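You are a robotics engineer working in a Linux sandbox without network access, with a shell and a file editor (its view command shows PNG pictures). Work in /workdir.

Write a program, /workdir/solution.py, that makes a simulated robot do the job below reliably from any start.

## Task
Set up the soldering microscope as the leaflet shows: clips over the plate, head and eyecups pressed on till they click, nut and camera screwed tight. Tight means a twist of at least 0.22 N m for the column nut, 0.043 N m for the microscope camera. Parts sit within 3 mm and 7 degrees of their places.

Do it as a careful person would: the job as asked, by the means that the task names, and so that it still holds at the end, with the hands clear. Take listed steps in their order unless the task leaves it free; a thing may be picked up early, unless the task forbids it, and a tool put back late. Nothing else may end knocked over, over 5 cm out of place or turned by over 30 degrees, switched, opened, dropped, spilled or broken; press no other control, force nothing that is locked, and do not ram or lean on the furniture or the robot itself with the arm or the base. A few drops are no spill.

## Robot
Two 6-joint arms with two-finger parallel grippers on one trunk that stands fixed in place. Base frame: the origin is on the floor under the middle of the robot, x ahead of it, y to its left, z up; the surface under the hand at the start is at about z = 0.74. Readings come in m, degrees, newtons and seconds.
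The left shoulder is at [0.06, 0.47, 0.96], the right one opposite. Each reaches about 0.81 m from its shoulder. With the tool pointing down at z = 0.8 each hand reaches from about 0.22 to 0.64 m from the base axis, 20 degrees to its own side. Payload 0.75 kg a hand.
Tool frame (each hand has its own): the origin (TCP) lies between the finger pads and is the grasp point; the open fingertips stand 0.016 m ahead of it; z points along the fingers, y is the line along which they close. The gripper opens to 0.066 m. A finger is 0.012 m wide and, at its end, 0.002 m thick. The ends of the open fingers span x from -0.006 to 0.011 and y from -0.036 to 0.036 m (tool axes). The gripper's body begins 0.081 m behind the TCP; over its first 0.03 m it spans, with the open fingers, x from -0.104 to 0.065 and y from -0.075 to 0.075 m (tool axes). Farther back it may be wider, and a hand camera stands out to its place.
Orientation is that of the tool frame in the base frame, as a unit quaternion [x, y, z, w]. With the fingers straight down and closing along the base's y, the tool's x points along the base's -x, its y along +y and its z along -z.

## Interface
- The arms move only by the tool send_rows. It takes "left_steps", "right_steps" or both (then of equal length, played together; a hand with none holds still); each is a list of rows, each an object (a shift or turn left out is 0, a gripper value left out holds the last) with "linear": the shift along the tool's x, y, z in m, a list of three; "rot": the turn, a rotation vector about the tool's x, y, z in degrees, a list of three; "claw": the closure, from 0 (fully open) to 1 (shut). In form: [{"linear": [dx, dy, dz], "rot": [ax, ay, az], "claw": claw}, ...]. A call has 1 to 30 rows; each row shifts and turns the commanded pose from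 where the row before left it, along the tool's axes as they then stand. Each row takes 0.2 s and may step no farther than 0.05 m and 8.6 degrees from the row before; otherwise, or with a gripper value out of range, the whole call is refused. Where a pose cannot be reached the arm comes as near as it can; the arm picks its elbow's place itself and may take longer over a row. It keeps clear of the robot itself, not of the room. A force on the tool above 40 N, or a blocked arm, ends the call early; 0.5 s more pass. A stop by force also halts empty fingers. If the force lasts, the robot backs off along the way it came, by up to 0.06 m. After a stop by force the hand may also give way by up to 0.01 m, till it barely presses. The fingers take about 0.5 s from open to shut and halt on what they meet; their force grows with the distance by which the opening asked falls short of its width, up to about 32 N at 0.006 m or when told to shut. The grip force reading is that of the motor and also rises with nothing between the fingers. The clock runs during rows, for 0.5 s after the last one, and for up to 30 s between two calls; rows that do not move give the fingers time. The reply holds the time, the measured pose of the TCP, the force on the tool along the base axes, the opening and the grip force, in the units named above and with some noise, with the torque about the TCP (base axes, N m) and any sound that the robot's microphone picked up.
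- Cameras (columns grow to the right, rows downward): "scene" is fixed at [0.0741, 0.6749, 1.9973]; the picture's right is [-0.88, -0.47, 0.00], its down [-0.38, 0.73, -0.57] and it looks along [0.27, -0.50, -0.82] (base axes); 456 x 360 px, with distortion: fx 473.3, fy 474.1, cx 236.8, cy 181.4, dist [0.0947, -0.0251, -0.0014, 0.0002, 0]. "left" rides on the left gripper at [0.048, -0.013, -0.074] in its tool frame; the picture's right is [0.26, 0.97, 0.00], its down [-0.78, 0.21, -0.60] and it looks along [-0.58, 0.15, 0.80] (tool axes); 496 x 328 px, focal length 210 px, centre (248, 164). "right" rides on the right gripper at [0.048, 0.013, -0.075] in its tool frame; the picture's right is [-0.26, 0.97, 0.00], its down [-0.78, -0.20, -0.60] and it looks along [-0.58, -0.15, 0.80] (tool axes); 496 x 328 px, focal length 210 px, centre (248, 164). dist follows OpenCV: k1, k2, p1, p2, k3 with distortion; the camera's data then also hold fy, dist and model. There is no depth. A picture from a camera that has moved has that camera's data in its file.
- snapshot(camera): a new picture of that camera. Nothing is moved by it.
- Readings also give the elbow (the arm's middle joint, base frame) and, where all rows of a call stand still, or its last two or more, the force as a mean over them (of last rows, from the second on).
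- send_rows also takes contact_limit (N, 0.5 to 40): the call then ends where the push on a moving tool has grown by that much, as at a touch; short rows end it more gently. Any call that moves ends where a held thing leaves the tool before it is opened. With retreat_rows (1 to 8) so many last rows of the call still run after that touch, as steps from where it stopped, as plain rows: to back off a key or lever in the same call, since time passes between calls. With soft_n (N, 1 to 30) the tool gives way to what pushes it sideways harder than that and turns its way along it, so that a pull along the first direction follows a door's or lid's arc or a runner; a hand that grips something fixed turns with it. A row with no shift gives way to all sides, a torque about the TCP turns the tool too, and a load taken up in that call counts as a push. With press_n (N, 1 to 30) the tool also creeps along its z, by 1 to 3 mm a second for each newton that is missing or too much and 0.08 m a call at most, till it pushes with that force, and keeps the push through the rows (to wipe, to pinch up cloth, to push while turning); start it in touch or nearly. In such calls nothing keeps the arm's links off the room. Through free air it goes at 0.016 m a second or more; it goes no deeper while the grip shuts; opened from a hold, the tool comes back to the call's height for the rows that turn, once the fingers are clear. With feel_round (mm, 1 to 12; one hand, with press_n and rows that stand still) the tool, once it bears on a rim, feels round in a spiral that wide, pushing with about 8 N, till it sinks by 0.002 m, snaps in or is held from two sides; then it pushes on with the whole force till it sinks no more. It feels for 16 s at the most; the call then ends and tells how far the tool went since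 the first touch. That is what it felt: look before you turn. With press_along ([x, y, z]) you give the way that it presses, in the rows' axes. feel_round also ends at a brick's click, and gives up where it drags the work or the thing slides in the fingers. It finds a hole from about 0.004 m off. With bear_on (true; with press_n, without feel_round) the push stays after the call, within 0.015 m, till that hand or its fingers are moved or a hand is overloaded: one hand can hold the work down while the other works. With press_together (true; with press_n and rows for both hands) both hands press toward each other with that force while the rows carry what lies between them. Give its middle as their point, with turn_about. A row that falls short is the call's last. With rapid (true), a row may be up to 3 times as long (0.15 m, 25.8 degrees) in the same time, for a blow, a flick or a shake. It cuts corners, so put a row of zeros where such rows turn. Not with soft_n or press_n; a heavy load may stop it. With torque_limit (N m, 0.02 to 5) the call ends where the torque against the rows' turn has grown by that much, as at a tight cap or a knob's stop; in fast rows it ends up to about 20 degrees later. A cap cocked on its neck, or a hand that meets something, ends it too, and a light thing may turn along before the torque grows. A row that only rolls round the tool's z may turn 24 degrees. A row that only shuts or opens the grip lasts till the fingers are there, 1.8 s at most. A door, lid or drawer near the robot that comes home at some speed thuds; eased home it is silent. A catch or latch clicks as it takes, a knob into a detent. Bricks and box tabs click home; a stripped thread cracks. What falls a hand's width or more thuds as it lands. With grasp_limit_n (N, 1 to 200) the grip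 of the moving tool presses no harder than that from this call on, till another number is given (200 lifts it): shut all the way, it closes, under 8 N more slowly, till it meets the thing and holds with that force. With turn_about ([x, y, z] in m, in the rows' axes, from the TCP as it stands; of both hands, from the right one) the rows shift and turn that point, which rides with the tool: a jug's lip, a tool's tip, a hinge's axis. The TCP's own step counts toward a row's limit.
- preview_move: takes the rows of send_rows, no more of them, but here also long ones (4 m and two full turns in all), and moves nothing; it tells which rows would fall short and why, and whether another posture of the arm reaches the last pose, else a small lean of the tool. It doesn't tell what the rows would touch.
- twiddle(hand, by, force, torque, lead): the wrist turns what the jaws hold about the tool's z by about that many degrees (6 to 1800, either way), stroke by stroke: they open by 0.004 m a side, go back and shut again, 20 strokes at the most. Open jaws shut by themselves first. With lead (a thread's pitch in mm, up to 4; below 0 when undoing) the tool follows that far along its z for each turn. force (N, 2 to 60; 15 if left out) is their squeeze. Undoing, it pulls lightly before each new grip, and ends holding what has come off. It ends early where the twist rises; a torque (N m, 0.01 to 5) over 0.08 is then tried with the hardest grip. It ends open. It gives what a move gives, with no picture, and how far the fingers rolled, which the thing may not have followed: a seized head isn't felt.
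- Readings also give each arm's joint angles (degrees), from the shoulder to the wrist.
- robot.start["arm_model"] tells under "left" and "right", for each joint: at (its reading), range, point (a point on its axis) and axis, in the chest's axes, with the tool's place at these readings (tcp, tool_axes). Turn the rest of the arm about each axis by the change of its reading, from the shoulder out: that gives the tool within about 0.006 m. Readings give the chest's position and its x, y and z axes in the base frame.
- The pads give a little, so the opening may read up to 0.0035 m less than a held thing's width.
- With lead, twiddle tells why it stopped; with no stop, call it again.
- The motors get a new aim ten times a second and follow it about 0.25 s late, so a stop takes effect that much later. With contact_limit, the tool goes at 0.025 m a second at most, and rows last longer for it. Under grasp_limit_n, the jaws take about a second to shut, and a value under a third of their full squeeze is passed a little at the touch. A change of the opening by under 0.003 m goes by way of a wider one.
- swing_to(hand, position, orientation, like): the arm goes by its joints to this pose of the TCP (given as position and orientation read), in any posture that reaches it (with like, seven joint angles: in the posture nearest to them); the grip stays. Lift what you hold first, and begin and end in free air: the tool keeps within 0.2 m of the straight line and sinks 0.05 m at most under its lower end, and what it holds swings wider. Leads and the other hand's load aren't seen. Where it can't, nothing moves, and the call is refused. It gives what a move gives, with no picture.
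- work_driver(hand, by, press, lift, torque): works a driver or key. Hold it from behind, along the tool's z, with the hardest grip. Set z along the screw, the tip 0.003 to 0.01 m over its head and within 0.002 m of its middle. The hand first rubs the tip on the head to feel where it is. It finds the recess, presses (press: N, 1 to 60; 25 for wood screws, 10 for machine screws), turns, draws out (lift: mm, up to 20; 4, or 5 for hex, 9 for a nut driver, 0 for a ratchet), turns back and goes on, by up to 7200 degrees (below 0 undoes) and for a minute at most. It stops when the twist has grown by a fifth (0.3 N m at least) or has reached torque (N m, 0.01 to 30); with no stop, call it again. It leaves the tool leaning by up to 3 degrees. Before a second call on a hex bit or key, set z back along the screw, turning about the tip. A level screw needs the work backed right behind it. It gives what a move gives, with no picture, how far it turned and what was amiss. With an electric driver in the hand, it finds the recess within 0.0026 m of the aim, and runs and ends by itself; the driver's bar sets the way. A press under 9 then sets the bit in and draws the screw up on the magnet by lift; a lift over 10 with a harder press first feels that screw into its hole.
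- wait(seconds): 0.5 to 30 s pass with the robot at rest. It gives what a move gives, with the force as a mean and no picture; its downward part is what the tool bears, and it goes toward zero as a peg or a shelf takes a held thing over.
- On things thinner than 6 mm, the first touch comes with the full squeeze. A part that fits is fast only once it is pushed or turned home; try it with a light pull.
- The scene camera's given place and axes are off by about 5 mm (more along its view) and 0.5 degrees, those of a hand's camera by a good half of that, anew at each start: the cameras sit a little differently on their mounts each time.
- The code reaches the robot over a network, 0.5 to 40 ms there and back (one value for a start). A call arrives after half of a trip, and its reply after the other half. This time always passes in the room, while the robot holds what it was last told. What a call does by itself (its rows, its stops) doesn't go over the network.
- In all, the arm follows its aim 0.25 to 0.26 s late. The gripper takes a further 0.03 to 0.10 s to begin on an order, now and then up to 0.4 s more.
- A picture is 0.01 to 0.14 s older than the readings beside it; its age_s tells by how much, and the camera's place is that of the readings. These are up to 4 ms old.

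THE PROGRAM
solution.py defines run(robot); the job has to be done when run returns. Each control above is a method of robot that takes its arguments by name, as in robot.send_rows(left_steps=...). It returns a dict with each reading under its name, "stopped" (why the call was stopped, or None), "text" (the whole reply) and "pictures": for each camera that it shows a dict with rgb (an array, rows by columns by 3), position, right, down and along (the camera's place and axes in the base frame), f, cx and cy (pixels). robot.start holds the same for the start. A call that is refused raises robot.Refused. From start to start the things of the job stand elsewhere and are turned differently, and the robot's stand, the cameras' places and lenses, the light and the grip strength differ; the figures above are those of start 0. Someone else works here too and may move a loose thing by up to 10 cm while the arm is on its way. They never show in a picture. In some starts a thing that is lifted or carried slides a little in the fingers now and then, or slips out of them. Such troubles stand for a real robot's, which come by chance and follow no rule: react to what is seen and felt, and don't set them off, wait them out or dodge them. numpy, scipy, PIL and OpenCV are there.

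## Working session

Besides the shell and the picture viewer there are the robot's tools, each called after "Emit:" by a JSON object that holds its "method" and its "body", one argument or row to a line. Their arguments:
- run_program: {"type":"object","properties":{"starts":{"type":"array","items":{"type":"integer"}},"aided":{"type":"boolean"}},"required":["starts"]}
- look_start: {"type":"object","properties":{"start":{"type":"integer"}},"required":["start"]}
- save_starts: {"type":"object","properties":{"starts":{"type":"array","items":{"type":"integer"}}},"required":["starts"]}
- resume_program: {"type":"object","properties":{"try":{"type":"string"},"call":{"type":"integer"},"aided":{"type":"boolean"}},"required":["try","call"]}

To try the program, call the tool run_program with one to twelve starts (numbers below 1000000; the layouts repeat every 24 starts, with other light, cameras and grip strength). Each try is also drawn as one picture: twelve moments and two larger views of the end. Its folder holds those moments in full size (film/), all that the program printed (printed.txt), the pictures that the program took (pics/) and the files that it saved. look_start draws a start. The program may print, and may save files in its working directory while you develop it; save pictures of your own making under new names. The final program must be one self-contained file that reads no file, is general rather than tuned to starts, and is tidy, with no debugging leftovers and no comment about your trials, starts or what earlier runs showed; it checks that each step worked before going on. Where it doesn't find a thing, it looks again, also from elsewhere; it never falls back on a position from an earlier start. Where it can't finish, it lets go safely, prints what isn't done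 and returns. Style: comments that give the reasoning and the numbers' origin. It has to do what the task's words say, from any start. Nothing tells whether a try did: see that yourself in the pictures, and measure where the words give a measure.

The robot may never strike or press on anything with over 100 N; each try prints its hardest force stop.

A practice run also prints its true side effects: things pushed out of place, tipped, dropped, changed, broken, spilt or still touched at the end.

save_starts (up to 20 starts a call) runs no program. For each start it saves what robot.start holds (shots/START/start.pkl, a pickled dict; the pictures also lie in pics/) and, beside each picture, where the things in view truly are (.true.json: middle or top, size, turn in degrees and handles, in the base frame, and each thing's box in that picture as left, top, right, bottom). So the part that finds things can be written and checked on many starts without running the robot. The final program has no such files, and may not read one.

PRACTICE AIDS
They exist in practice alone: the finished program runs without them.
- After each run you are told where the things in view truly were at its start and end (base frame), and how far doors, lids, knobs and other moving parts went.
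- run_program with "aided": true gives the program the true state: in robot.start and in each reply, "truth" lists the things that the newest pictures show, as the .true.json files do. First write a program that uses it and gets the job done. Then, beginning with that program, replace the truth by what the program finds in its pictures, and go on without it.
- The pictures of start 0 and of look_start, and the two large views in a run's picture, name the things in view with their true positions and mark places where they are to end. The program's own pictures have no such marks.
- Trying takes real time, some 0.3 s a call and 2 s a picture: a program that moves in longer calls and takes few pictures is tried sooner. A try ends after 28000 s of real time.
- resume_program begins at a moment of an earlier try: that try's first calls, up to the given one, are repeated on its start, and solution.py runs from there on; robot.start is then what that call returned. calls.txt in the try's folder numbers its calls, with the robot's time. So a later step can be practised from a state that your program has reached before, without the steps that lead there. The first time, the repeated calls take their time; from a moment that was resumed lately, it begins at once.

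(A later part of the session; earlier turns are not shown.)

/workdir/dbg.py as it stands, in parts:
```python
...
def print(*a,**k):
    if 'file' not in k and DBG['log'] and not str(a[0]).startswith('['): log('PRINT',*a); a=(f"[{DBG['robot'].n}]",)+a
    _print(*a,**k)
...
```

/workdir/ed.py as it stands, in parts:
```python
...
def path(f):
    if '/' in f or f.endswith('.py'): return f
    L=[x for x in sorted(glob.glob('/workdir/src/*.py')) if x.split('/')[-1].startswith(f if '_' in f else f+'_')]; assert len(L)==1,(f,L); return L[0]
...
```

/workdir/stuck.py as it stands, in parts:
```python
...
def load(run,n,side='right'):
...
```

View /workdir/v/a.jpg

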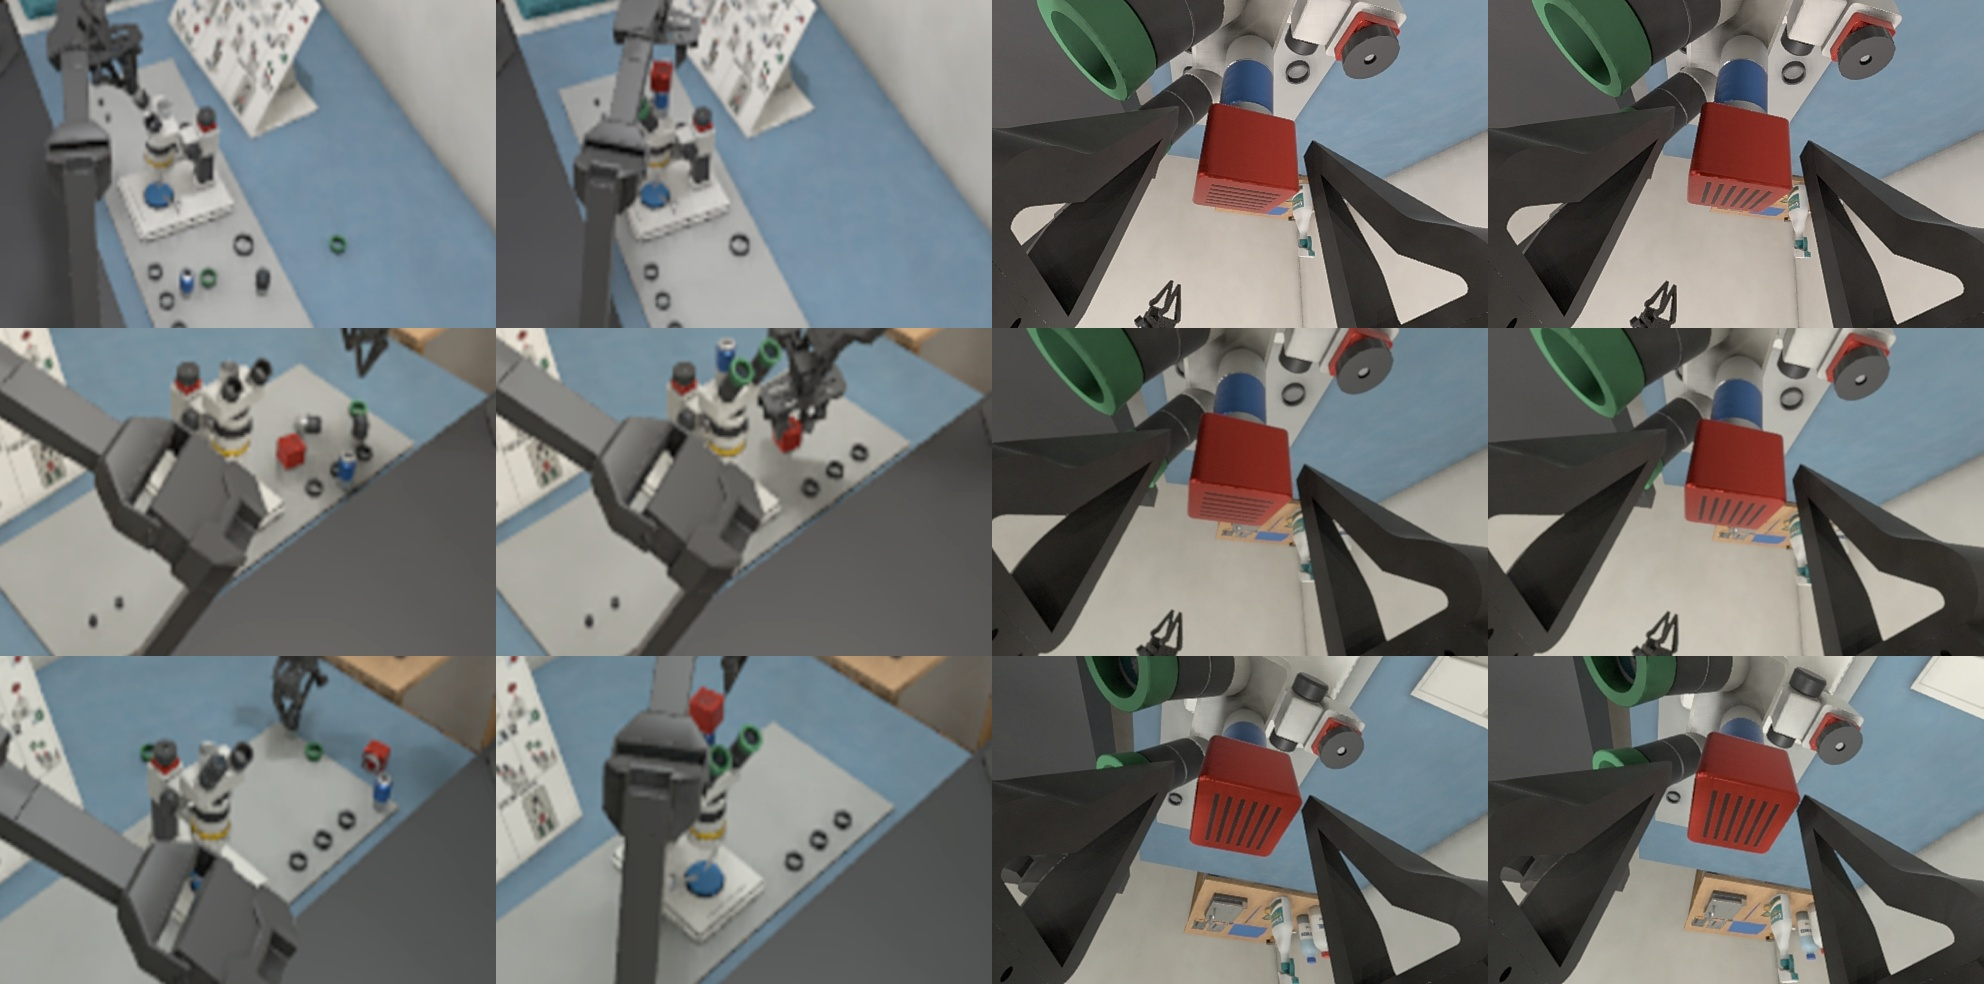

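```bash
cd /workdir && cat t81.py; echo ----; cat t82.py; echo ----; cat src/l_screw.py
```

```text
import sys,pickle
run=sys.argv[1]; a,b=int(sys.argv[2]),int(sys.argv[3]); names=sys.argv[4:]
f=open(f'runs/{run}/obs.pkl','rb')
while True:
    try: o=pickle.load(f)
    except EOFError: break
    if a<=o['n']<=b: print(o['n'],[(x['name'][-6:],[round(c,4) for c in x['centre']],x['yaw'],x['tilt']) for x in o['truth'] if any(n in x['name'] for n in names)])
----
import sys,glob,re
import numpy as np
name=sys.argv[1]
for f in sorted(sum([glob.glob(f'runs/{a}*/log.txt') for a in sys.argv[2:]],[])):
    L=open(f).read().split('\n'); cur=None; out=[]; steps=[]; tilt=''; off=''; snap=False
    for l in L:
        if 'PLAN' in l: cur=l if name in l else None
        if not cur: continue
        if 'held' in l and 'tilt' in l: tilt=l.split('tilt')[-1]
        if ' stir(' in l: off=' '.join(re.search(r'off \[(.*?)\]',l).group(1).split()[:2]); h=re.search(r'-> (\S+)',l).group(1)
        if 'heard' in l and ('snap' in l or 'click' in l): snap=True
        if 'press step' in l: steps.append([np.array(x.split(),float) for x in re.findall(r'\[([^\]]*)\]',l)[1:]])
        if ' press()' in l:
            s=sum((a[0] for a in steps),np.zeros(6)); F=max([np.linalg.norm(a[1]) for a in steps]+[0])
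            print(f[5:-8],l.split()[0],*cur.split(name)[1].split()[0:1],'lean',cur.split('lean')[1].split()[0],'tilt',tilt,'off',off,'h',h,'n',len(steps),'snap' if snap else 'NONE','moved',s[:3].round(1),f'F {F:.0f}'); steps=[]; snap=False
----


# ---------------------------------------------------------------- screwing

SPIN_LEVER = 9 * MM             # the adapter spins in its port at a twist of about this times the push on it


class Screwing:
    """An arm's longest clockwise sweep about a part's axis. The arms seldom reach the top of the
    microscope with an upright hand, so the hand leans and goes round on a cone."""

    def __init__(self, arm, part):
        self.arm, self.part, self.merit = arm, part, 0
        self.angle, self.running, self.proofs = None, [], 0     # where the hand is, the twists of running down, signs of tightness
        self.opening = min(2 * part.radius + 12 * MM, arm.WIDEST)
        angles, outward = np.arange(360, -360, -5), pose(None, 4 * MM * unit(part.T[:3, 3] - arm.chain.shoulder))
        for grasp in part.grasps:
            if abs(grasp.lean) > 50 or grasp.rank:
                continue
            tools = self.frame @ turns(EZ, angles[:72]) @ grasp.T
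            q = arm.angles(np.array([outward @ tools, tools @ at(z=-45), shift(z=-part.offset()[1]) @ tools]))
            good = arm.room(q).min(0) > 6
            good[good] = arm.gaps(q[2, good], self.opening, skip=[part, part.parent]) > 4 * MM
            good, q = np.tile(good, 2), np.tile(q[2], (2, 1))
            first = 0
            for k in range(1, len(angles)):
                if not (good[k - 1] and good[k]) or np.abs(q[k] - q[k - 1]).max() > 20 * DEG:
                    first = k
                # A square is turned by whole quarters, with 10 degrees to spare.
                length = min(angles[first] - angles[k], 200)
                length = length * (length >= 40) if part.round else max(length - 10, 0) // 90 * 90
                if length / (1 + abs(grasp.lean) / 25) > self.merit:
                    self.merit, self.grasp = length / (1 + abs(grasp.lean) / 25), grasp
                    self.first, self.last = angles[k] + length + 10 * (not part.round), angles[k] + 5 * (not part.round)

    @property
    def frame(self):
        return pose(self.part.seat[:3, :3], self.part.T[:3, 3])

    @property
    def start(self):
        """Where the fingers take hold; on a square that is at two flats."""
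        return self.first - (0 if self.part.round else (self.first - self.part.offset()[3]) % 90)

    def tool(self, angle):
        return self.frame @ turn(EZ, angle) @ self.grasp.T

    def sweep(self, end, push=None):
        """Goes round to an angle, with open fingers, or with shut ones and a push downward."""
        arm, angles = self.arm, np.linspace(self.angle, end, int(abs(end - self.angle) / 8) + 2)[1:]
        path = arm.angles(np.array([shift(z=0 if push is None else -MM) @ self.tool(angle) for angle in angles]))
        if np.isnan(path).any():
            raise NoWay(f"the {arm.side} arm does not reach round the {self.part.name}")
        arm.play(path, -(push or 0) * arm.chain.jacobian(path)[:, 2], free=push is None)
        self.angle = end

    def drive(self, degrees, push):
        """Turns the gripped part clockwise, no farther than the sweep goes. Returns the twist on it in N m."""
        arm, part, end = self.arm, self.part, max(self.angle - degrees, self.last)
        if arm.opening < part.width - 6 * MM:
            raise Trouble(f"the fingers lost the {part.name}")
        part.T = part.T @ turn(EZ, end - self.angle)
        self.sweep(end, push)
        lever = arm.tool()[:3, 3] - part.T[:3, 3]
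        return arm.reply[arm.side + "_moment"][2] + np.cross(lever, arm.reply[arm.side + "_wrist_force"])[2]

    def wrench(self):
        """A stroke on the nut. Once down, its twist grows by 0.02 N m a degree, and at about twice the twist asked for
        the loose stand turns along; so the steps get short near the end, and shorter when the twist has begun to rise.
        The joints' friction, read while running down, is taken off."""
        part, rise = self.part, 0
        self.arm.grip(0, newtons=20)
        while self.angle > self.last and self.proofs < 3:
            far = part.offset()[1] > 2 * MM and not self.proofs
            twist_read = self.drive(4 if rise > 0.1 else 30 if far else 10, 0)
            rise = twist_read - np.median(self.running + [0.08] * 3)
            self.running += [twist_read] * int(rise < 0.1)
            self.proofs += int(rise > 1.25 * part.tight) + 2 * int(rise > 1.8 * part.tight)

    def clutch(self):
        """A stroke on the camera. Once it is home, the adapter spins along under it. A push, built up over the first
        strokes, makes that take three times the twist asked for; it shows as a rise over the twist of running down."""
        part, twists = self.part, []
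        push = min(4 + len(self.running), 3 * part.tight / SPIN_LEVER)
        self.arm.grip(0, newtons=1.5 * push)
        while self.angle > self.last:
            twists.append(self.drive(32, push))
        self.running.append(np.mean(twists))
        refused = len(self.running) > 10 and self.running[-1] > min(self.running) + 1.5 * part.tight
        self.proofs = self.proofs + 2 if refused else 0

    def go_back(self):
        """Takes the open fingers to where the next stroke begins."""
        arm = self.arm
        self.sweep(self.start)
        for allowed in (2 * MM, 3.5 * MM, 3.5 * MM):
            if np.linalg.norm(arm.tool()[:3, 3] - self.tool(self.start)[:3, 3]) > allowed:
                arm.line(self.tool(self.start), 3 * MM)

    def tighten(self):
        """Turns the part, stroke by stroke, until it is down and has proved tight."""
        arm, part = self.arm, self.part
        # The nut has seven turns to go and the camera three; a few more are granted.
        for count in range(int((11 if part.round else 7) * 360 / (self.first - self.last))):
            self.wrench() if part.round else self.clutch()
            arm.grip(self.opening)
            if part.round or count % 2 == 0 or self.proofs:
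                locate(arm, part)
            if self.proofs >= 3:
                break
            self.go_back()
        if self.proofs < 3 or part.offset()[1] > 2.5 * MM:
            raise Trouble(f"the {part.name} does not come tight")

    def square(self):
        """In the leaflet the vents in the camera's top run across the stand. Turning on to there, clockwise
        and with the adapter spinning along, leaves the thread as tight as it is."""
        arm, part = self.arm, self.part
        top = grid(range(-11, 12), range(-11, 12), [41.8]) * MM
        for _ in range(8):
            view = locate(arm, part)
            red = lookup(view.rgb, view.project(apply(part.T, top)))[:, 0].reshape(23, 23)
            vents = np.argmax([np.abs(np.diff(red.mean(axis))).sum() for axis in (0, 1)])       # a mean along them keeps their contrast
            beyond = wrap(heading(part.T[:, vents]) - heading(arm.scene.stand.T[:, 1]), 180)
            if abs(beyond) < 3:
                return
            self.go_back()
            arm.grip(0, newtons=15)
            self.drive(beyond % 180, 8)
            arm.grip(self.opening)
        raise Trouble(f"the {part.name} does not come square")


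def screw_home(scene, part):
    screwing = max((Screwing(arm, part) for arm in scene.arms), key=lambda one: one.merit)
    if not screwing.merit:
        raise NoWay(f"no hand can turn the {part.name}")
    arm = scene.use(screwing.arm)
    arm.grasp = screwing.grasp
    close_in(arm, part, lambda: screwing.tool(screwing.start), screwing.opening)
    screwing.angle = screwing.start
    screwing.tighten()
    if part.shape is CAMERA:
        screwing.square()
    withdraw(arm)
    part.settle()
    part.done = True
```

```bash
cd /workdir && cat > bluepics.py <<'E'
import sys,glob,cv2,numpy as np,os
r=sys.argv[1]; lo=int(sys.argv[2])
fs=sorted(glob.glob(f'runs/{r}/pics/*.png'),key=lambda s:int(os.path.basename(s).split('_')[0]))
fs=[f for f in fs if int(os.path.basename(f).split('_')[0])>=lo]
fs=fs[::max(1,len(fs)//20)][:20]
ims=[]
for f in fs:
    a=cv2.imread(f); cv2.putText(a,os.path.basename(f),(5,20),0,.6,(0,255,255),2); ims.append(a)
while len(ims)%4: ims.append(ims[-1]*0)
a=np.vstack([np.hstack(ims[i:i+4]) for i in range(0,len(ims),4)])
cv2.imwrite('v/b.jpg',(255*(a/255.)**.7).astype('u1'))
E
python bluepics.py 066_start137 400
```

```text
(no output)
```

View /workdir/v/b.jpg

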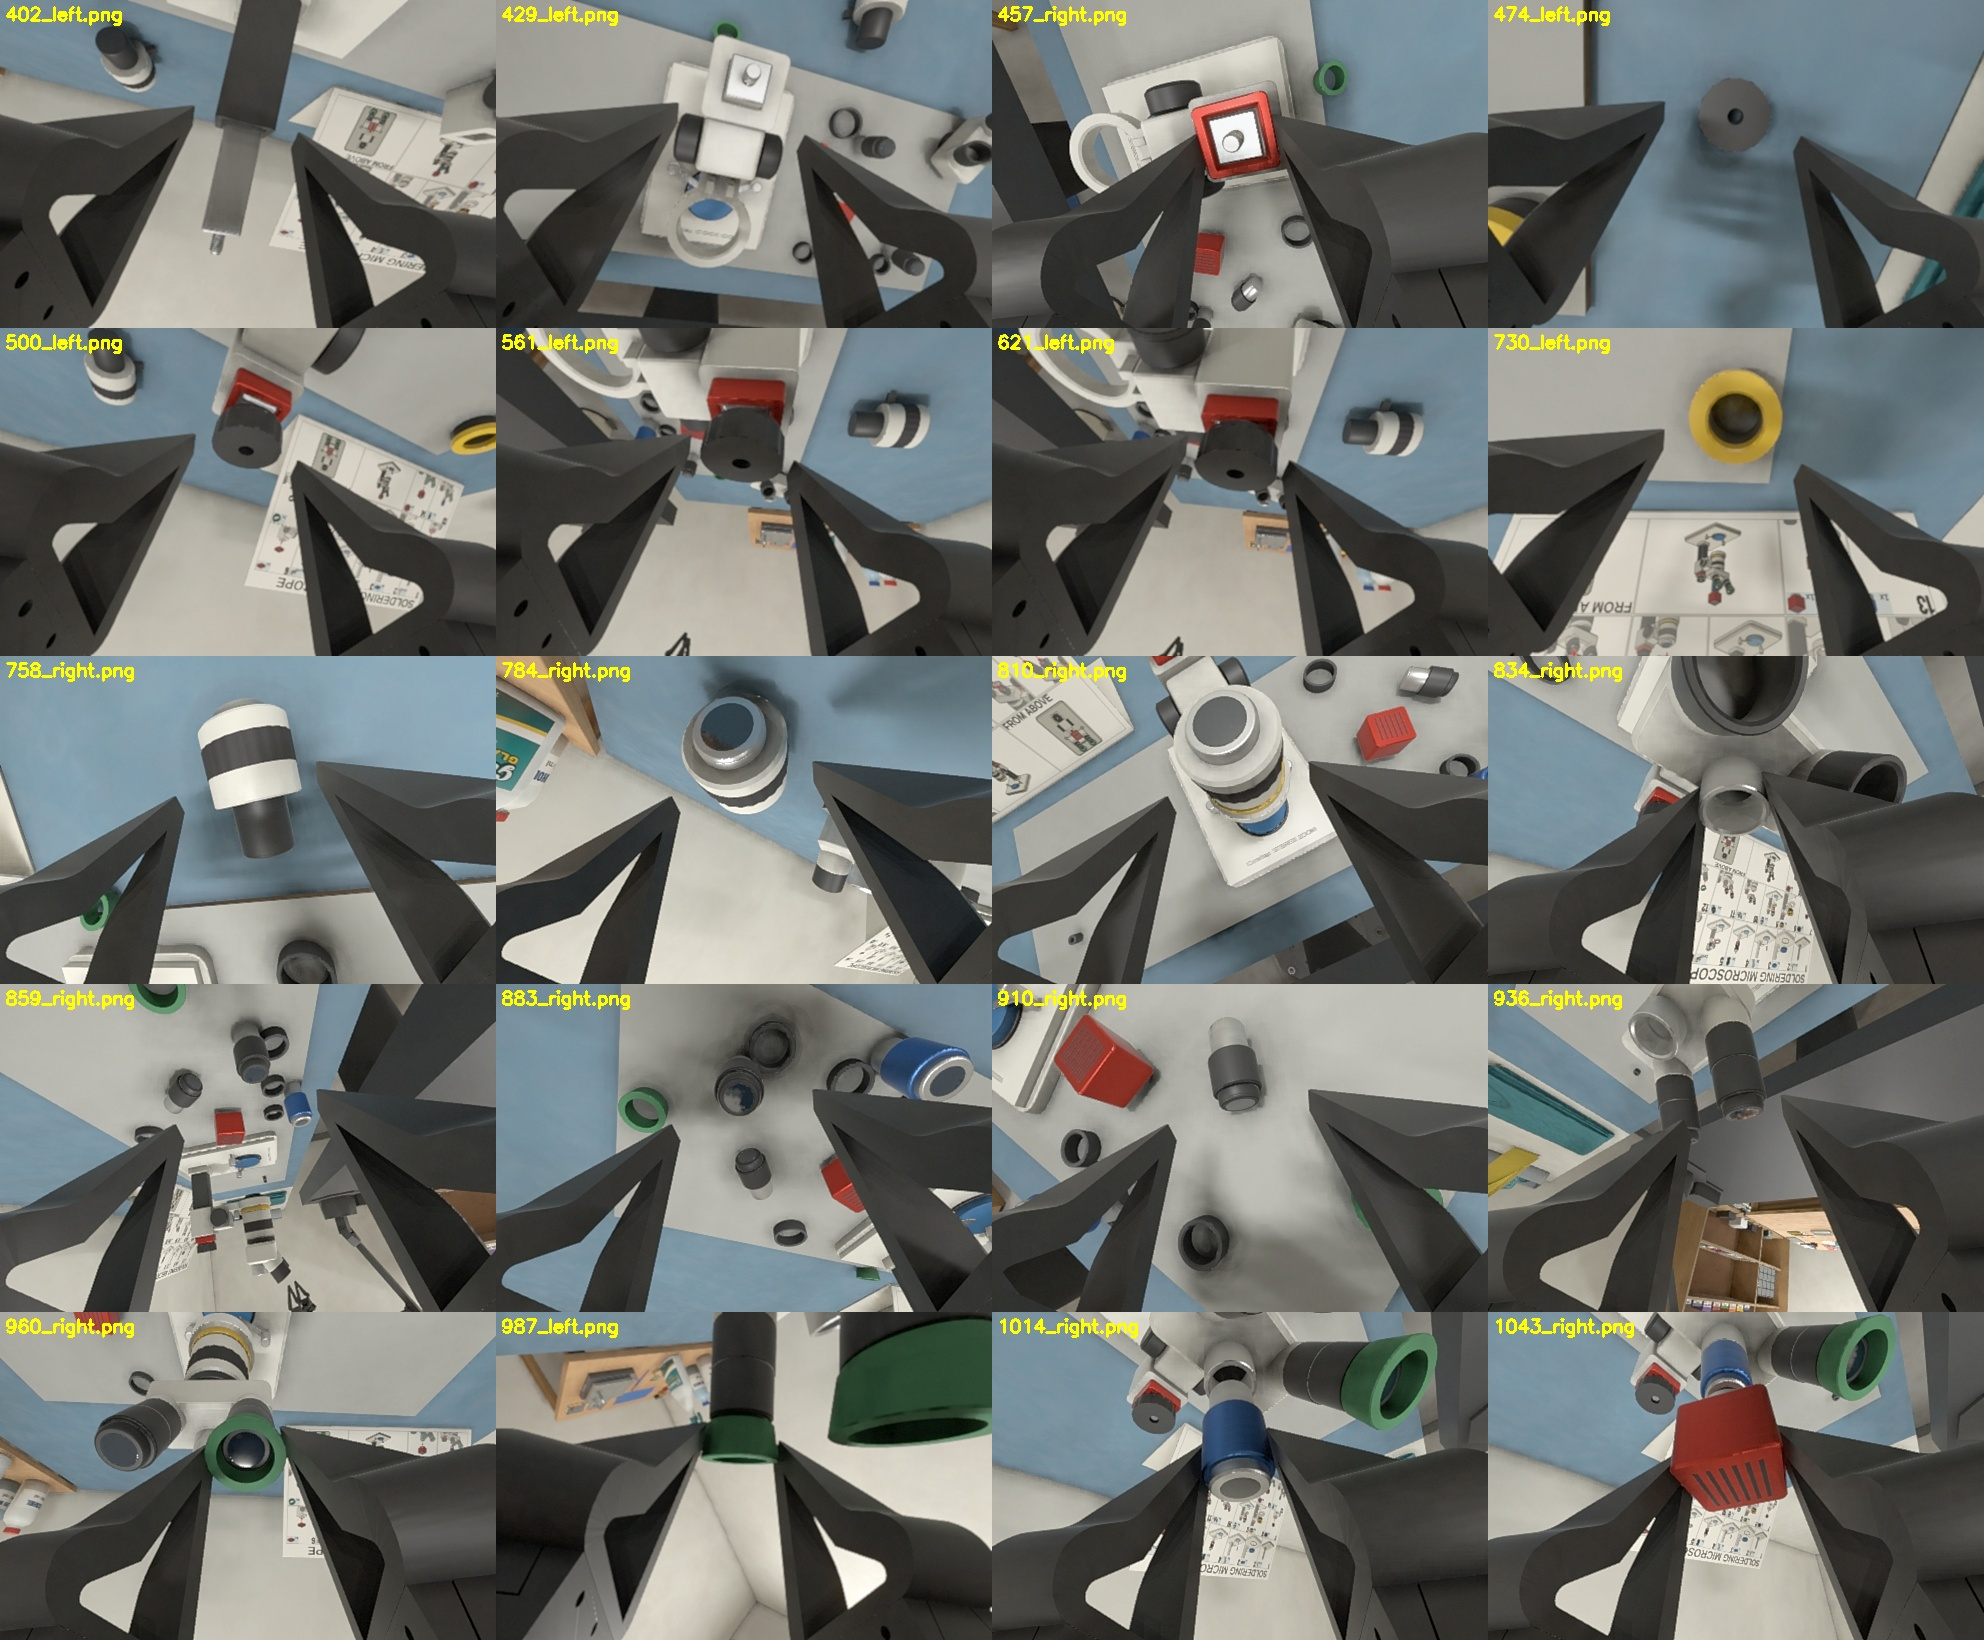

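```bash
cd /workdir && cat > t90.py <<'E'
import sys,pickle,glob
for d in sorted(sum([glob.glob(f'runs/{a}*/obs.pkl') for a in sys.argv[1:]],[])):
    f=open(d,'rb'); H=[]; last={}
    while True:
        try: o=pickle.load(f)
        except EOFError: break
        for x in o['truth']: last[x['name']]=x
        m=[p[2] for p in o['parts']]
        h=last.get('microscope head')
        seen={x['name'] for x in o['truth']}
        if h and abs(h['centre'][2]-.964)<.0015 and 'microscope head' in seen:
            e=(sum(m),*[last[n]['yaw'] for n in('focus arm','zoom body','microscope head')])
            if not H or H[-1][1:]!=e[1:]: H.append(e)
    print(d[5:-8],' '.join(f'{a}:{b+90:.0f}/{c+90:.0f}/{e+90:.0f}' for a,b,c,e in H))
E
python t90.py 065 064 2>&1 | cut -c1-220; grep -n "HEAD\|ZOOM" src/da_kit.py src/k_skills.py src/j_plan.py | cut -c1-200
```

```text
064_start100 9:0/-1/0 10:0/-2/-1 13:0/0/1 15:0/-1/0 16:-1/-1/0 16:-1/-2/-1
064_start101 9:-1/-2/-1 10:-1/-1/-1 12:-1/-2/-1 13:-1/1/2 14:-1/1/1 16:-1/1/2 16:-1/1/1 16:-1/0/1 16:-1/0/0 16:-1/-1/0 16:-1/-2/-1 16:-1/-3/-2
064_start102 9:0/0/-2 9:0/1/0 9:0/0/-1 12:0/-1/-2 13:0/1/-1 16:-1/0/-1 16:-1/0/-2 16:-1/-1/-3 16:-1/-2/-3
064_start103 9:-1/0/-1 9:-1/1/1 10:-1/1/0 11:-1/1/1 12:-1/2/1 13:-1/2/2 15:-1/2/1 16:-1/1/1 16:-1/1/0 16:-1/0/0 16:-1/-1/-1 16:-1/-2/-2 16:-1/-2/-3
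064_start104 9:0/-3/-5 9:0/1/-2 9:0/1/-1 9:0/3/1 10:0/2/1 11:0/3/1 16:0/2/1 16:0/1/0 16:0/0/-2 16:0/-2/-3 16:-1/-3/-4 16:-1/-3/-5
064_start105 9:-1/0/0 10:-1/-2/-2 11:-1/0/1 12:-1/1/2 12:-1/1/1 13:-1/1/2 16:-1/1/1 16:-1/0/1 16:-1/0/0 16:-1/-1/-1 16:-1/-2/-2
064_start106 
064_start107 
064_start96 9:0/0/0 11:0/1/0 12:0/0/-1 13:0/2/1 15:0/1/1 16:0/1/0 16:0/1/1 16:0/1/0
064_start97 9:0/0/-1 9:0/1/0 16:0/0/-1 16:0/-1/-2 16:-1/-2/-3 16:-1/-3/-3 16:-1/-3/-4
064_start98 9:-1/0/0 16:-1/-1/0 16:-1/-2/-2
064_start99 9:-1/-2/0 13:-1/1/3 14:-1/1/2 15:-1/1/3 16:-1/1/2 16:-1/0/2 16:-1/-1/1 16:-1/-2/0 16:-1/-2/-1 16:-1/-3/-1
065_start106 9:0/1/0 10:0/0/-1 11:0/0/0 12:0/1/0 13:0/1/1 16:0/1/0 16:0/0/0 16:0/0/-1 16:0/-1/-2 16:-1/-2/-3
065_start107 9:-1/-1/1 16:-1/-1/0 16:-1/-2/0 16:-1/-3/-1
065_start108 9:-1/-2/-4 9:-1/0/-1 10:-1/1/-1 10:-1/0/-1 12:-1/1/-1 16:-1/0/-1 16:-1/0/-2 16:-1/-1/-2 16:-1/-2/-4 16:-1/-3/-4
065_start109 9:0/1/1 12:0/2/2 16:0/1/1 16:0/-1/-1 16:0/-2/-2 16:-1/-2/-2
065_start110 9:0/-2/3 11:0/-2/2 12:-1/-3/2 14:-1/-2/2 16:-1/-3/2 16:-1/-2/2 16:-1/-3/1
065_start111 9:-1/-1/1 11:-1/-1/3 11:-1/-1/2 12:-1/-1/1 13:-1/-2/0 15:-1/-1/1 16:-1/-2/0 16:-1/-3/0 16:-1/-3/-1 16:-1/-4/-2
065_start112 9:1/1/-6 9:1/3/-3 9:1/3/-1 9:1/3/0 10:1/2/0 16:1/2/-1 16:1/1/-1 16:1/0/-2 16:1/0/-3 16:1/-1/-3
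065_start113 9:-1/-2/-1 12:-1/-3/-2 13:-1/-2/-2 16:-1/-3/-2
065_start115 9:0/1/2 9:0/2/2 10:0/1/1 12:0/2/2 16:0/1/1 16:0/0/1 16:0/-1/-1 16:0/-2/-1
065_start116 9:0/-1/1 13:0/0/2 16:0/0/1 16:0/-1/0 16:0/-2/0
065_start118 9:0/-1/-2 9:0/0/-1 10:0/-1/-2 10:0/0/-1 13:0/1/0 15:0/0/-1 16:0/-1/-2 16:0/-2/-3 16:-1/-3/-4
065_start119 9:0/0/-1 9:0/1/1 10:0/1/0 12:0/0/-1 13:0/1/0 13:0/2/1 15:0/1/1 15:0/1/0 15:0/1/1 16:0/1/0 16:0/0/0 16:0/-1/-2 16:0/-2/-3 16:-1/-3/-3 16:-1/-1/-2
src/da_kit.py:58:        return self.shape is HEAD and aside < 6 * MM and -12 * MM < up < 0.7 * self.short and tilt < 12
src/da_kit.py:70:        turned = 0 if self.shape is ZOOM else heading((inv(self.seat) @ self.T)[:, 0])      # a key holds the zoom body
src/da_kit.py:131:    zoom = Part("zoom body", ZOOM, BLACK, 0.2, (arm, at(-105, 0, -10.8)), 33.7, 57, [(0, 57, 6), (0, 66, 8)], ANY_SIDE)
src/da_kit.py:133:    head = Part("microscope head", HEAD, BLACK, 0.15, (zoom, at(z=82.3) @ turn(EZ, 1)), 8, 29.6,
src/k_skills.py:138:    if part.shape is ZOOM:
src/k_skills.py:404:        if self.final and self.part.shape is ZOOM:
```

```bash
cd /workdir && cat src/k_skills.py
```

```text
# ---------------------------------------------------------------- taking a part up

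class Lost(Trouble):
    """A part is not where it was believed to be."""


def measure_hold(arm, view, slid):
    """Fits the held part to a picture; `slid` scales how far it may have moved in the fingers. Unless that fit convinces,
    others begin farther off; the less likely their pose, the more of the part's edges they must find."""
    part, in_hand = arm.held, Thing(arm.held.shape, inv(arm.cal.mount) @ arm.hold)
    before, pinch = in_hand.T, inv(arm.cal.mount) @ pose(None, apply(arm.hold, arm.grasp.pinch))
    things, units = [thing for thing in arm.scene.things if thing is not part], np.repeat([MM, DEG], 3)
    # The pads fix it across them, and it turns most easily about the line between them.
    doubt = np.array([slid, 0.4, slid, 0.5 + 0.7 * slid, 2.5 * slid, 0.5 + 0.7 * slid])
    if part.shape is CLIP and abs(unit(in_hand.middle) @ before[:3, 2]) < 0.3:
        in_hand.shape = POINTERS[CLIP][0]       # edge on, the leaf blurs into a line too thick for it
    view.near.append(in_hand)

    def judged(T, reaches):
        in_hand.T = T
        prior = information(pinch, doubt[:3], doubt[3:], T[:3, :3] @ arm.grasp.pinch)
        share, count = fit([view], things, {in_hand: prior}, (), reaches)[in_hand]
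        off = difference(inv(pinch) @ in_hand.T @ inv(before) @ pinch, np.eye(4)) / (doubt * units)
        return (share - 0.3) * count / (count + 30) - 0.04 * np.log1p(off @ off), (share, count), in_hand.T

    results = [judged(before, (4, 2, 2))]
    share = results[0][1][0]
    for pitch in (0, -10, 10, -22, 22) * int(share < 0.75) + (-35, 35, -48, 48) * int(share < 0.55 and slid >= 1):
        in_hand.T = pinch @ turn(EY, pitch) @ inv(pinch) @ before
        outline, steps = Outline(view, things, [in_hand], most=100), arm.rng.normal(size=(300, 6)) * [2, 0.5, 2, 2.5, 4, 2.5] * units
        motions = pinch @ poses(Rotation.from_rotvec(steps[:, 3:]).as_matrix(), steps[:, :3]) @ inv(pinch)
        if len(outline.uv) >= 10:
            results.append(judged(motions[edge_scores(view, outline, motions).argmax()] @ in_hand.T, (3, 2)))
    _, found, in_hand.T = max(results, key=lambda result: result[0])
    in_hand.shape, arm.hold = part.shape, arm.cal.mount @ in_hand.T
    return found


def find_stand(scene, views, things):
    """The stand is loose on the board. Seeks it where it was and farther off, and returns the share of its edges then found."""
    stand, before, results = scene.stand, scene.stand.T, []
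    marks, doubt = scene.marks + [part for part in scene.parts if part.mounted], information(before, (15, 15, 0.01), (0.01, 0.01, 8))
    for reaches in ((5, 3, 2), (28, 16, 8, 4, 2)):
        stand.T = before
        results.append((fit(views, things, {stand: doubt}, marks, reaches)[stand][0], stand.T))
    stand.T = max(results, key=lambda result: result[0])[1]
    return max(share for share, _ in results)


def observe(arm, loose, earlier=(), slid=1.0, reaches=(5, 3, 2)):
    """Takes a picture and fits the held part, the camera and the loose things to it.
    Returns the view and the share of edges found of each thing."""
    scene, view, part = arm.scene, arm.look(), arm.held
    info, view.info = view.info / 2, None
    found = {} if part is None else {part: measure_hold(arm, view, slid)}
    # Work shifts the stand on the board and swings the focus arm on its column, each with all that it bears.
    bases = {scene.stand: information(scene.stand.T, (0.3, 0.3, 0.01), (0.01, 0.01, 0.15))}
    bases.update({thing: information(thing.T, 0.05, (0.03, 0.03, 0.3)) for thing in scene.parts if thing.shape is ARM and thing.mounted})
    view.info, marks = info, scene.marks + [thing for thing in scene.parts if thing.mounted]
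    things = [thing for thing in scene.things if thing is not part]
    found.update(fit([*earlier, view], things, {**bases, **loose}, marks, reaches))
    share, count = found[scene.stand]
    if count > 100 and share < 0.35 and find_stand(scene, [view], things) > share + 0.25:
        raise Trouble("the stand has slid")
    arm.local = view.T @ inv(arm.cal.tool(view.q) @ arm.cal.mount)
    if part is not None:
        part.T = arm.tool() @ arm.hold
    return view, found


def check_ground(scene, view, part):
    """Others move things here. A patch near the work that no known part explains ends the step, unless it was
    looked into before. Shadows make dark patches of up to 4 cm2, and glare white ones of up to 20."""
    votes, depth = evidence(view, scene)
    for colour, least in enumerate([22e-4] + [6e-4] * 6):
        rows, columns = np.nonzero(cv2.morphologyEx(np.uint8((votes[..., colour] > 0.5) & (depth > 0)), cv2.MORPH_OPEN, np.ones((9, 9))))
        points = apply(view.T, view.rays(np.c_[columns, rows]) * depth[rows, columns, None])
        near = np.linalg.norm((points - part.middle)[:, :2], axis=1) < 0.11
        for spot in scene.looked_into + scene.unexplained:
            near &= np.linalg.norm(points - spot, axis=1) > 0.06
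        if ((depth[rows, columns][near] / view.f) ** 2).sum() > least:
            scene.unexplained.append(points[near].mean(0))
            raise Trouble(f"something has been put beside the {part.name}")


def forget(scene, part):
    scene.parts.remove(part)
    part.fasten(None)


def lose(scene, part, how):
    forget(scene, part)
    return Lost(f"the {part.name} {how}")


def sight(arm, part, shift_mm, turn_deg, reaches, earlier=()):
    """Fits a part that may be off by so much: along its lie, across it and upright. Returns the view and the share of its edges found."""
    doubt = information(turn(EZ, heading(part.T[:3, 2])), shift_mm, turn_deg, part.T[:3, :3] @ part.shape.middle)
    view, found = observe(arm, {part: doubt}, earlier, reaches=reaches)
    return view, found[part][0]


def likely_poses(part, scene):
    """Where a loose part may be and how far off, the likeliest first. Looks from one side tell little of height and tilt,
    least of all for a clip, whose end mirrors the table; so what lies about flat is first taken to lie quite flat."""
    near, flat, clip = (7, 4, 2, 2), levelled(part, scene), part.shape is CLIP
    aside, up, tilt, turned = part.offset()
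    if clip and aside < 4 * MM and abs(up) < 5 * MM and tilt < 15:          # in its hole; a wide search would end on its shadow
        return [(part.seat @ turn(EZ, turned), 1.2, (3, 3, 8), near), (part.T, 1.5, 5, near)]
    options = [(part.T, 2, (5, 1.5, 5) if clip else 5, near), (part.T, 6, 12, (16, 10, 5, 3, 2))]
    off = difference(flat @ pose(None, part.shape.middle), part.T @ pose(None, part.shape.middle))
    if abs(off[2]) < 4 * MM and np.linalg.norm(off[3:]) < (20 if clip else 6) * DEG and not np.ptp(scene.ground(apply(flat, part.skin))):
        rolls = abs(flat[2, 2]) < 0.5 and not clip
        options.insert(0, (flat, (2.5, 2.5, 0.4), (5 if rolls else 0.7, 0.7, 5), near))
    return options


def locate(arm, part, earlier=()):
    """Refines a part's pose from near by, or finds that it has gone. A mounted one can only turn and rise."""
    if part.mounted:
        part.settle(part.offset()[1])
        view, share = sight(arm, part, 1, (1, 1, 12), (10, 6, 3, 2))
        if share < 0.3:
            raise lose(arm.scene, part, "does not show where it should")
        return view
    before, results = part.T, []
    for part.T, *doubt in likely_poses(part, arm.scene):
        view, share = sight(arm, part, *doubt, earlier)
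        results.append((share - 0.04 * len(results), part.T, arm.local, view))
        if share > 0.58:
            break
    share, part.T, arm.local, view = max(results, key=lambda result: result[0])
    if share < 0.42:
        part.T = before
        raise lose(arm.scene, part, "is not where it was")
    if part.shape is ZOOM:
        repoint(part, pointer_votes(part, [*earlier, view], arm.scene), 0.15)
    if part.shape is CAMERA and not earlier:
        info, view.info = view.info, None
        find_ring(part, [view], arm.scene)
        view.info = info
    return view


def repoint(part, votes, lead):
    """Turns a part to where its leaf or key shows clearly, and by some lead better than about where it was thought."""
    if votes.max() > max(0.28, votes[[-1, 0, 1]].max() + lead):
        part.T = part.T @ turn(EZ, 2 * votes.argmax())


def points_right(arm, part, rng):
    """Measures the direction of a seated part's leaf or key, which shows well only from above. Nothing holds
    a clip to its direction, and its leaf must show; a key may be hidden, and beside its slot it is 20 degrees off at least."""
    scene, spot = arm.scene, apply(part.T, POINTERS[part.shape][1].middle)
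    q = outlooks(arm, np.tile(spot, (1500, 1)), rng.uniform(0.11, 0.17, 1500), rng)
    q = q[arm.gaps(q, arm.opening) > 18 * MM]
    rays = unit((arm.cal.tool(q) @ arm.cal.mount)[:, :3, 3] - spot)
    in_view = scene.clearance(spot + rays[:, None] * np.arange(12, 100, 8)[:, None] * MM, 0) > 2 * MM
    merit, votes = in_view + rays[:, 2] - 0.1 * np.abs(q - arm.q).max(1), np.zeros(180)
    for _ in range(min(4, len(q))):
        best = merit.argmax()
        merit -= (rays @ rays[best]) ** 30
        try:
            arm.travel(q[best])
        except NoWay:
            continue
        votes += pointer_votes(part, [observe(arm, {})[0]], scene)
        if votes.max() > 0.4:
            break
    repoint(part, votes, -1)
    if abs(part.offset()[3]) > (3.5 if part.shape is CLIP else 12) or part.shape is CLIP and votes.max() < 0.28 and votes[0] < 0:
        part.fasten(None)
    else:
        part.settle()
    return part.mounted


def is_seated(arm, part):
    """Whether a part that was let go sits in its place. One picture tells little of depth and tilt, so a
    free fit that strays still counts if the part fits the picture about as well in its seat, or has clicked."""
    height = part.short if part.tight else 0
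    freely = sight(arm, part, 2, 4, (7, 4, 2, 2))[1]
    seen, (aside, up, tilt, _) = part.T, part.offset()
    part.settle(height)
    if not (freely > 0.45 and aside < 2.5 * MM and abs(up - height) < 2.5 * MM and tilt < 5):
        if sight(arm, part, 0.8, (1, 1, 3), (4, 2, 2))[1] < max(freely - 0.2, 0.4) and not part.clicked:
            part.fasten(None)
            part.T = seen
            locate(arm, part)
            return False
        part.settle(height)
    return True


def widest_opening(arm, part, tools):
    """How far the fingers can be open at these poses without coming much nearer to the part's neighbours, and the gap then left."""
    q, openings = arm.angles(np.array(tools)), np.minimum(arm.grasp.span + np.array([60, 24, 16, 12, 9]) * MM, arm.WIDEST)
    if np.isnan(q).any():
        raise NoWay(f"the {arm.side} arm does not reach the {part.name}")
    gaps = np.array([arm.gaps(q, opening, skip=[part], tips=2 * MM).min() for opening in openings])
    return openings[np.argmax(gaps >= min(gaps.max() - 0.5 * MM, 8 * MM))], gaps.max()


def close_in(arm, part, aim, opening=None):
    """Brings the open fingers round a part, to the pose that `aim` gives for where it is seen."""
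    def tool(back):
        tips = apply(aim(), hand_balls(arm.grasp.span)[:, :3])
        low = (tips[:, 2] - arm.scene.ground(tips)).min()
        return moved(aim(), max(1 * MM - low, 0) * EZ) @ at(z=-back)

    def look(*earlier):
        planned = apply(part.T, part.skin)
        view = locate(arm, part, earlier)
        if np.linalg.norm(apply(part.T, part.skin) - planned, axis=1).max() > 9 * MM and not (earlier and part.mounted):
            raise Trouble(f"the {part.name} lies otherwise than it seemed to")
        return view

    wide = opening or widest_opening(arm, part, [tool(45), tool(20)])[0]
    if wide < arm.opening - 3 * MM:
        arm.grip(wide)
    arm.travel(tool(45))
    if wide > arm.opening + 3 * MM:
        arm.grip(wide)
    first = look()
    if not part.mounted:
        check_ground(arm.scene, first, part)
    arm.engaged = part
    arm.line(tool(20), 8 * MM)
    look(first)
    if not opening:
        opening, gap = widest_opening(arm, part, [tool(10), aim()])
        if gap < 0.5 * MM:
            raise Trouble(f"there is no room for the fingers beside the {part.name}")
        opening = min(opening, arm.grasp.span + 24 * MM)
    if opening < arm.opening - 3 * MM:
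        arm.grip(opening)
    if arm.reach(tool(8), 5 * MM) > 5 * MM:
        raise Trouble(f"something bars the way to the {part.name}")
    miss = arm.reach(tool(0), 3 * MM)
    above = arm.tool()[2, 3] - tool(0)[2, 3]
    if miss > 2 * MM and 0 < above < 2 * MM:            # a fingertip drags on the ground: once more, a little higher
        arm.line(moved(arm.tool(), 3 * MM * EZ), 3 * MM, free=False)
        miss = arm.reach(moved(tool(0), (above + 0.7 * MM) * EZ), 3 * MM)
    if miss > 3.5 * MM:
        raise Trouble(f"the fingers do not get round the {part.name}")


def withdraw(arm):
    """Opens the fingers and backs them away from a part."""
    part, here = arm.engaged, arm.tool()
    opening = min(widest_opening(arm, part, [here])[0], arm.grasp.span + 16 * MM)
    arm.held = None
    if arm.opening < opening - 2 * MM:
        arm.grip(opening)
    arm.slack.forget(1)
    arm.engaged = None
    if abs((inv(here) @ arm.tool())[1, 3]) > (opening - arm.grasp.span) / 2 - 1.5 * MM:
        arm.retreat(here @ at(z=-1), 2 * MM, free=False)    # the freed hand has sprung aside, and a finger would drag the part
    arm.retreat(here @ at(z=-12), 4 * MM, free=False)
    arm.retreat(here @ at(z=-40), 12 * MM)


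def take(arm, part, grasp):
    """Grasps a part and lifts it clear."""
    arm.grasp = grasp
    close_in(arm, part, lambda: part.T @ grasp.T)
    # Closing centres the part between the pads and squares it to them; along them it stays as it was.
    seen = difference(inv(arm.tool()) @ part.T @ pose(None, grasp.pinch), inv(grasp.T) @ pose(None, grasp.pinch))
    hold = twist(inv(grasp.T) @ pose(None, grasp.pinch), seen * [1, 0, 1, 0, 1, 0]) @ pose(None, -grasp.pinch)
    arm.grip(0)
    if not grasp.least < arm.opening < grasp.width + 2.5 * MM:
        raise Trouble(f"the fingers missed the {part.name}")
    if arm.opening < part.width + MM:
        hold = hold @ turn(EZ, grasp.swing)
    arm.held, arm.hold, arm.source, arm.retried = part, hold, part.T, 0
    arm.slack.forget(1)
    lift_clear(arm)
    check_hold(arm, {}, 1.5)


def lift_clear(arm):
    """Draws the held part out of its seat, or up from the bench and from what holds it there."""
    part = arm.held
    aside, up, tilt, _ = part.offset()
    if part.caught:
        return
    if aside < 8 * MM and tilt < 20 and -5 * MM < up < part.entry + 10 * MM:
        arm.retreat(moved(arm.tool(), (part.entry + 20 * MM - up) * part.seat[:3, 2]), 5 * MM, free=False)
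    elif apply(part.T, part.skin)[:, 2].min() < TABLE_Z + 35 * MM:
        arm.hoist(30 * MM)


def sink(arm):
    """Lowers the held part as far as it and the hand stay clear, if that brings it to the bench. Returns whether it did."""
    part, balls, drops = arm.held, hand_balls(round(arm.opening, 3)), np.arange(0, 300, 2) * MM
    skin = apply(part.T, part.skin)
    points = np.vstack([skin, apply(arm.tool(), balls[:, :3])]) - drops[:, None, None] * EZ
    drop = drops[np.argmax(arm.scene.clearance(points, np.r_[np.zeros(len(skin)), balls[:, 3]], [part]) < 0)]
    if (skin[:, 2] - arm.scene.ground(skin)).min() - drop > 10 * MM:
        return False
    arm.retreat(moved(arm.tool(), -drop * EZ), 4 * MM, free=False)
    return apply(part.T, part.skin)[:, 2].min() < skin[:, 2].min() - drop + 8 * MM


def check_hold(arm, loose, slid):
    """Makes sure that the part is still in the fingers, and measures how. Returns the view."""
    part = arm.held
    if arm.opening <= max(arm.grasp.least - 2 * MM, min(arm.grasp.least, MM)):
        arm.held = arm.engaged = None
        raise lose(arm.scene, part, "slipped out of the fingers")
    return observe(arm, loose, slid=slid, reaches=(6, 3, 2))[0]


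# ---------------------------------------------------------------- putting it in its place

class Placing:
    """A held part on its way into a seat or onto a rest. Heights are measured from there along the way in."""

    def __init__(self, arm, site, final):
        self.arm, self.part, self.site, self.final = arm, arm.held, site, final
        self.parent = self.part.parent if final else arm.scene.stand
        self.entry, self.short = site.entry, self.part.short * final
        costs = site.rate(arm, site.T @ site.variants @ inv(arm.hold), arm.grasp.span)
        if costs.min() == np.inf:
            raise NoWay(f"as it is held, the {self.part.name} cannot be put there")
        self.on_parent = inv(self.parent.T) @ site.T @ site.variants[costs.argmin()]
        self.way_on_parent = self.parent.T[:3, :3].T @ site.way

    @property
    def goal(self):
        return self.parent.T @ self.on_parent

    @property
    def way(self):
        return self.parent.T[:3, :3] @ self.way_on_parent

    @property
    def height(self):
        return (self.part.T[:3, 3] - self.goal[:3, 3]) @ self.way

    def tool(self, height, aside=(0, 0), spin=0):
        return moved(self.goal @ shift(*aside) @ turn(EZ, spin), height * self.way) @ inv(self.arm.hold)

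    def look(self, slid):
        """Higher up, the play of the seats below adds up; the part that takes this one is fitted within that play.
        A part that has swung in the fingers asks for another pose of the hand, which must be free too."""
        arm, parent, loose = self.arm, self.parent, {}
        if parent.shape not in (STAND, ARM):
            parent.settle()
            loose = {parent: information(parent.T, (0.7, 0.7, 0.4), (0.4, 0.4, 1), parent.T[:3, :3] @ parent.shape.middle)}
        view, q = check_hold(arm, loose, slid), arm.angles(self.tool(self.short))
        if arm.room(q) > 0 and arm.gaps(q[None], arm.opening, skip=[self.part], tips=3 * MM)[0] < -3 * MM and not self.part.clicked:
            raise NoWay(f"as it is held now, the {self.part.name} leaves no room for the hand")
        return view

    def approach(self):
        self.arm.travel(self.tool(self.entry + 22 * MM))
        view = self.look(1.5)
        if not self.final:
            check_ground(self.arm.scene, view, self.part)
        self.arm.line(self.tool(self.entry + 9 * MM), 5 * MM)
        self.look(0.5)

    def touch(self):
        self.arm.line(self.tool(self.entry + 3.5 * MM), 2.5 * MM)
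        self.arm.line(self.tool(self.entry - 5.5 * MM), 2 * MM, free=False)

    def enter(self):
        """Lowers the part past the seat's mouth. On the rim it is stirred; if that fails, it is lifted and aimed anew."""
        arm, inside = self.arm, max(self.entry - 2.8 * MM, self.short + 1.0 * MM)
        for attempt in range(5):
            self.touch()
            if self.height > inside:
                self.stir(3 + attempt / 2, (2 + attempt / 2) * MM)
            if self.height < inside:
                return
            arm.line(self.tool(self.entry + 9 * MM), 4 * MM, free=False)
            self.look(1)
        raise Trouble(f"the {self.part.name} does not go in")

    def find_slot(self):
        """A key that the fingers hide may be some degrees off. It meets its slot's rim 5.6 mm up, and twisting
        to and fro there finds the slot from 4 degrees away; that is tried farther and farther to both sides."""
        for change in np.diff([0, 0, 0, -5, 5, -10, 10, 0]):
            self.arm.hold = self.arm.hold @ turn(EZ, -change)
            for height in (9.5 * MM, -1.5 * MM):
                self.arm.line(self.tool(height), 3 * MM, free=False)
            if self.height > 2.5 * MM:
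                self.stir(3, 1.3 * MM, 3.5)
                self.arm.line(self.tool(-2 * MM), 3 * MM, free=False)
                self.look(1)
            if self.height < 2.5 * MM:
                return
        raise Trouble(f"the key of the {self.part.name} does not find its slot")

    def lower(self):
        """Slides the part down until it stops. At a rest the fingertips may meet the ground a few mm before the part does.
        One that was pressed beside its seat has swung aside in the fingers."""
        arm, near_enough = self.arm, np.clip(self.entry / 5, 2 * MM, 4 * MM) if self.final else 5 * MM
        if self.height > self.short + 14 * MM:
            arm.line(self.tool(self.short + 9 * MM), 8 * MM, free=False)
        if self.final and self.part.shape is ZOOM:
            self.look(0.7)
            self.find_slot()
        arm.line(self.tool(self.short - 3 * MM), 3 * MM, free=False)
        for attempt in range(4):
            self.look(1)
            if self.site.exact and angle_between(self.part.T[:3, 2], self.goal[:3, 2]) > 13:
                break
            if self.final and self.part.tight and self.height < self.short - 2.2 * MM:
                raise Trouble(f"the {self.part.name} sinks deeper than its thread would let it")
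            if self.height < self.short + near_enough:
                return
            self.stir(3 + attempt, (1 + attempt) * MM, 0 if self.part.round else 3 + attempt)
            arm.line(self.tool(max(self.height - 9 * MM, self.short - 3 * MM)), 3 * MM, free=False)
        raise Trouble(f"the {self.part.name} sticks")

    def stir(self, newtons, radius, spin=0.0, turns=2):
        """Presses while the hand circles about the aim and twists to and fro; the soft arm lets the seat guide the part."""
        u = np.arange(1, 7 * turns + 2) / (7 * turns + 1)
        swell, angle = np.minimum(1, 2.5 * np.sin(np.pi * u)), 2 * np.pi * turns * u
        path = self.arm.angles(np.array([self.tool(self.height, k * radius * np.array([np.cos(a), np.sin(a)]), k * spin * np.sin(1.5 * a))
                                         for k, a in zip(swell, angle)]))
        if np.isnan(path).any():
            raise NoWay(f"the {self.arm.side} arm does not reach that far")
        self.arm.play(path, push=self.arm.torque(path, -newtons * self.way, np.zeros(3)), free=False)

    def press(self):
        """Presses harder and harder until the catch is heard, short of a stop by force. The force's line meets that
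        between the pads, or the part would swing about it. Each step takes back what the soft wrist has strayed, or it
        would tip the part: a low part has centred the hand, but a tall one tilts, so its hand is led over the seat."""
        arm, part, strayed = self.arm, self.part, 0
        start = self.tool(self.height) if arm.grasp.pinch[2] > 30 * MM else arm.tool()
        across = unit(np.cross(start[:3, 1], part.T[:3, :3] @ arm.grasp.pinch))
        way = self.way - (self.way @ across) * across
        for newtons in (5, 9, 13, 16, 19, 21, 23, 24):
            astray = arm.q - arm.angles(moved(start, (arm.tool() - start)[:3, 3] @ self.way * self.way))
            if part.clicked or newtons > part.catch or np.linalg.norm(arm.reply[arm.side + "_wrist_force"]) > 30 \
                    or not np.linalg.norm(arm.chain.jacobian(arm.q)[:3] @ astray) < 8 * MM:
                break
            strayed, path = strayed + astray * (newtons > 5), np.tile(arm.q, (6, 1))
            arm.play(path, arm.torque(path, -newtons * way, np.zeros(3)) - STIFFNESS * (strayed + astray), free=False)
        if part.caught and self.height < 0:     # nothing goes deeper than home: the fingers have slid
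            part.T = moved(part.T, -self.height * self.way)
            arm.hold = inv(arm.tool()) @ part.T

    def square(self):
        """Turns the part to its direction. It may roll between the pads, so each go is followed by a look."""
        for _ in range(4):
            if abs(self.part.offset()[3]) > 1.3:
                self.stir(1, 0, turns=1)
                self.look(3)

    def click(self):
        """Sets the part on its catch and presses it home. From the rim it would slide off, so there it is stirred or aimed anew."""
        arm, part = self.arm, self.part

        def on_rim():                           # a picture may err by a mm, so the test gets milder
            return not part.clicked and self.height > self.entry - (1.3 - 0.3 * attempt) * MM

        for attempt in range(5):
            if not part.caught:
                self.touch()
                self.look(0.7)
            for _ in range(2):
                if on_rim():
                    self.stir(2, (2 + attempt / 2) * MM)
                    self.look(2)
            if not on_rim():
                self.square()
                if not part.clicked:
                    self.stir(2, 0, turns=1)
                self.press()
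                self.stir(1, 0, turns=1)
                self.look(2)
                aside, up, tilt, _ = part.offset()
                if part.clicked or aside < 3 * MM and -3 * MM < up < 0.5 * MM and tilt < 3 and attempt > 2:
                    return self.square()
            if not part.caught:
                arm.line(self.tool(self.entry + 9 * MM), 4 * MM, free=False)
                self.look(1.5)
        raise Trouble(f"the {part.name} does not click")
```

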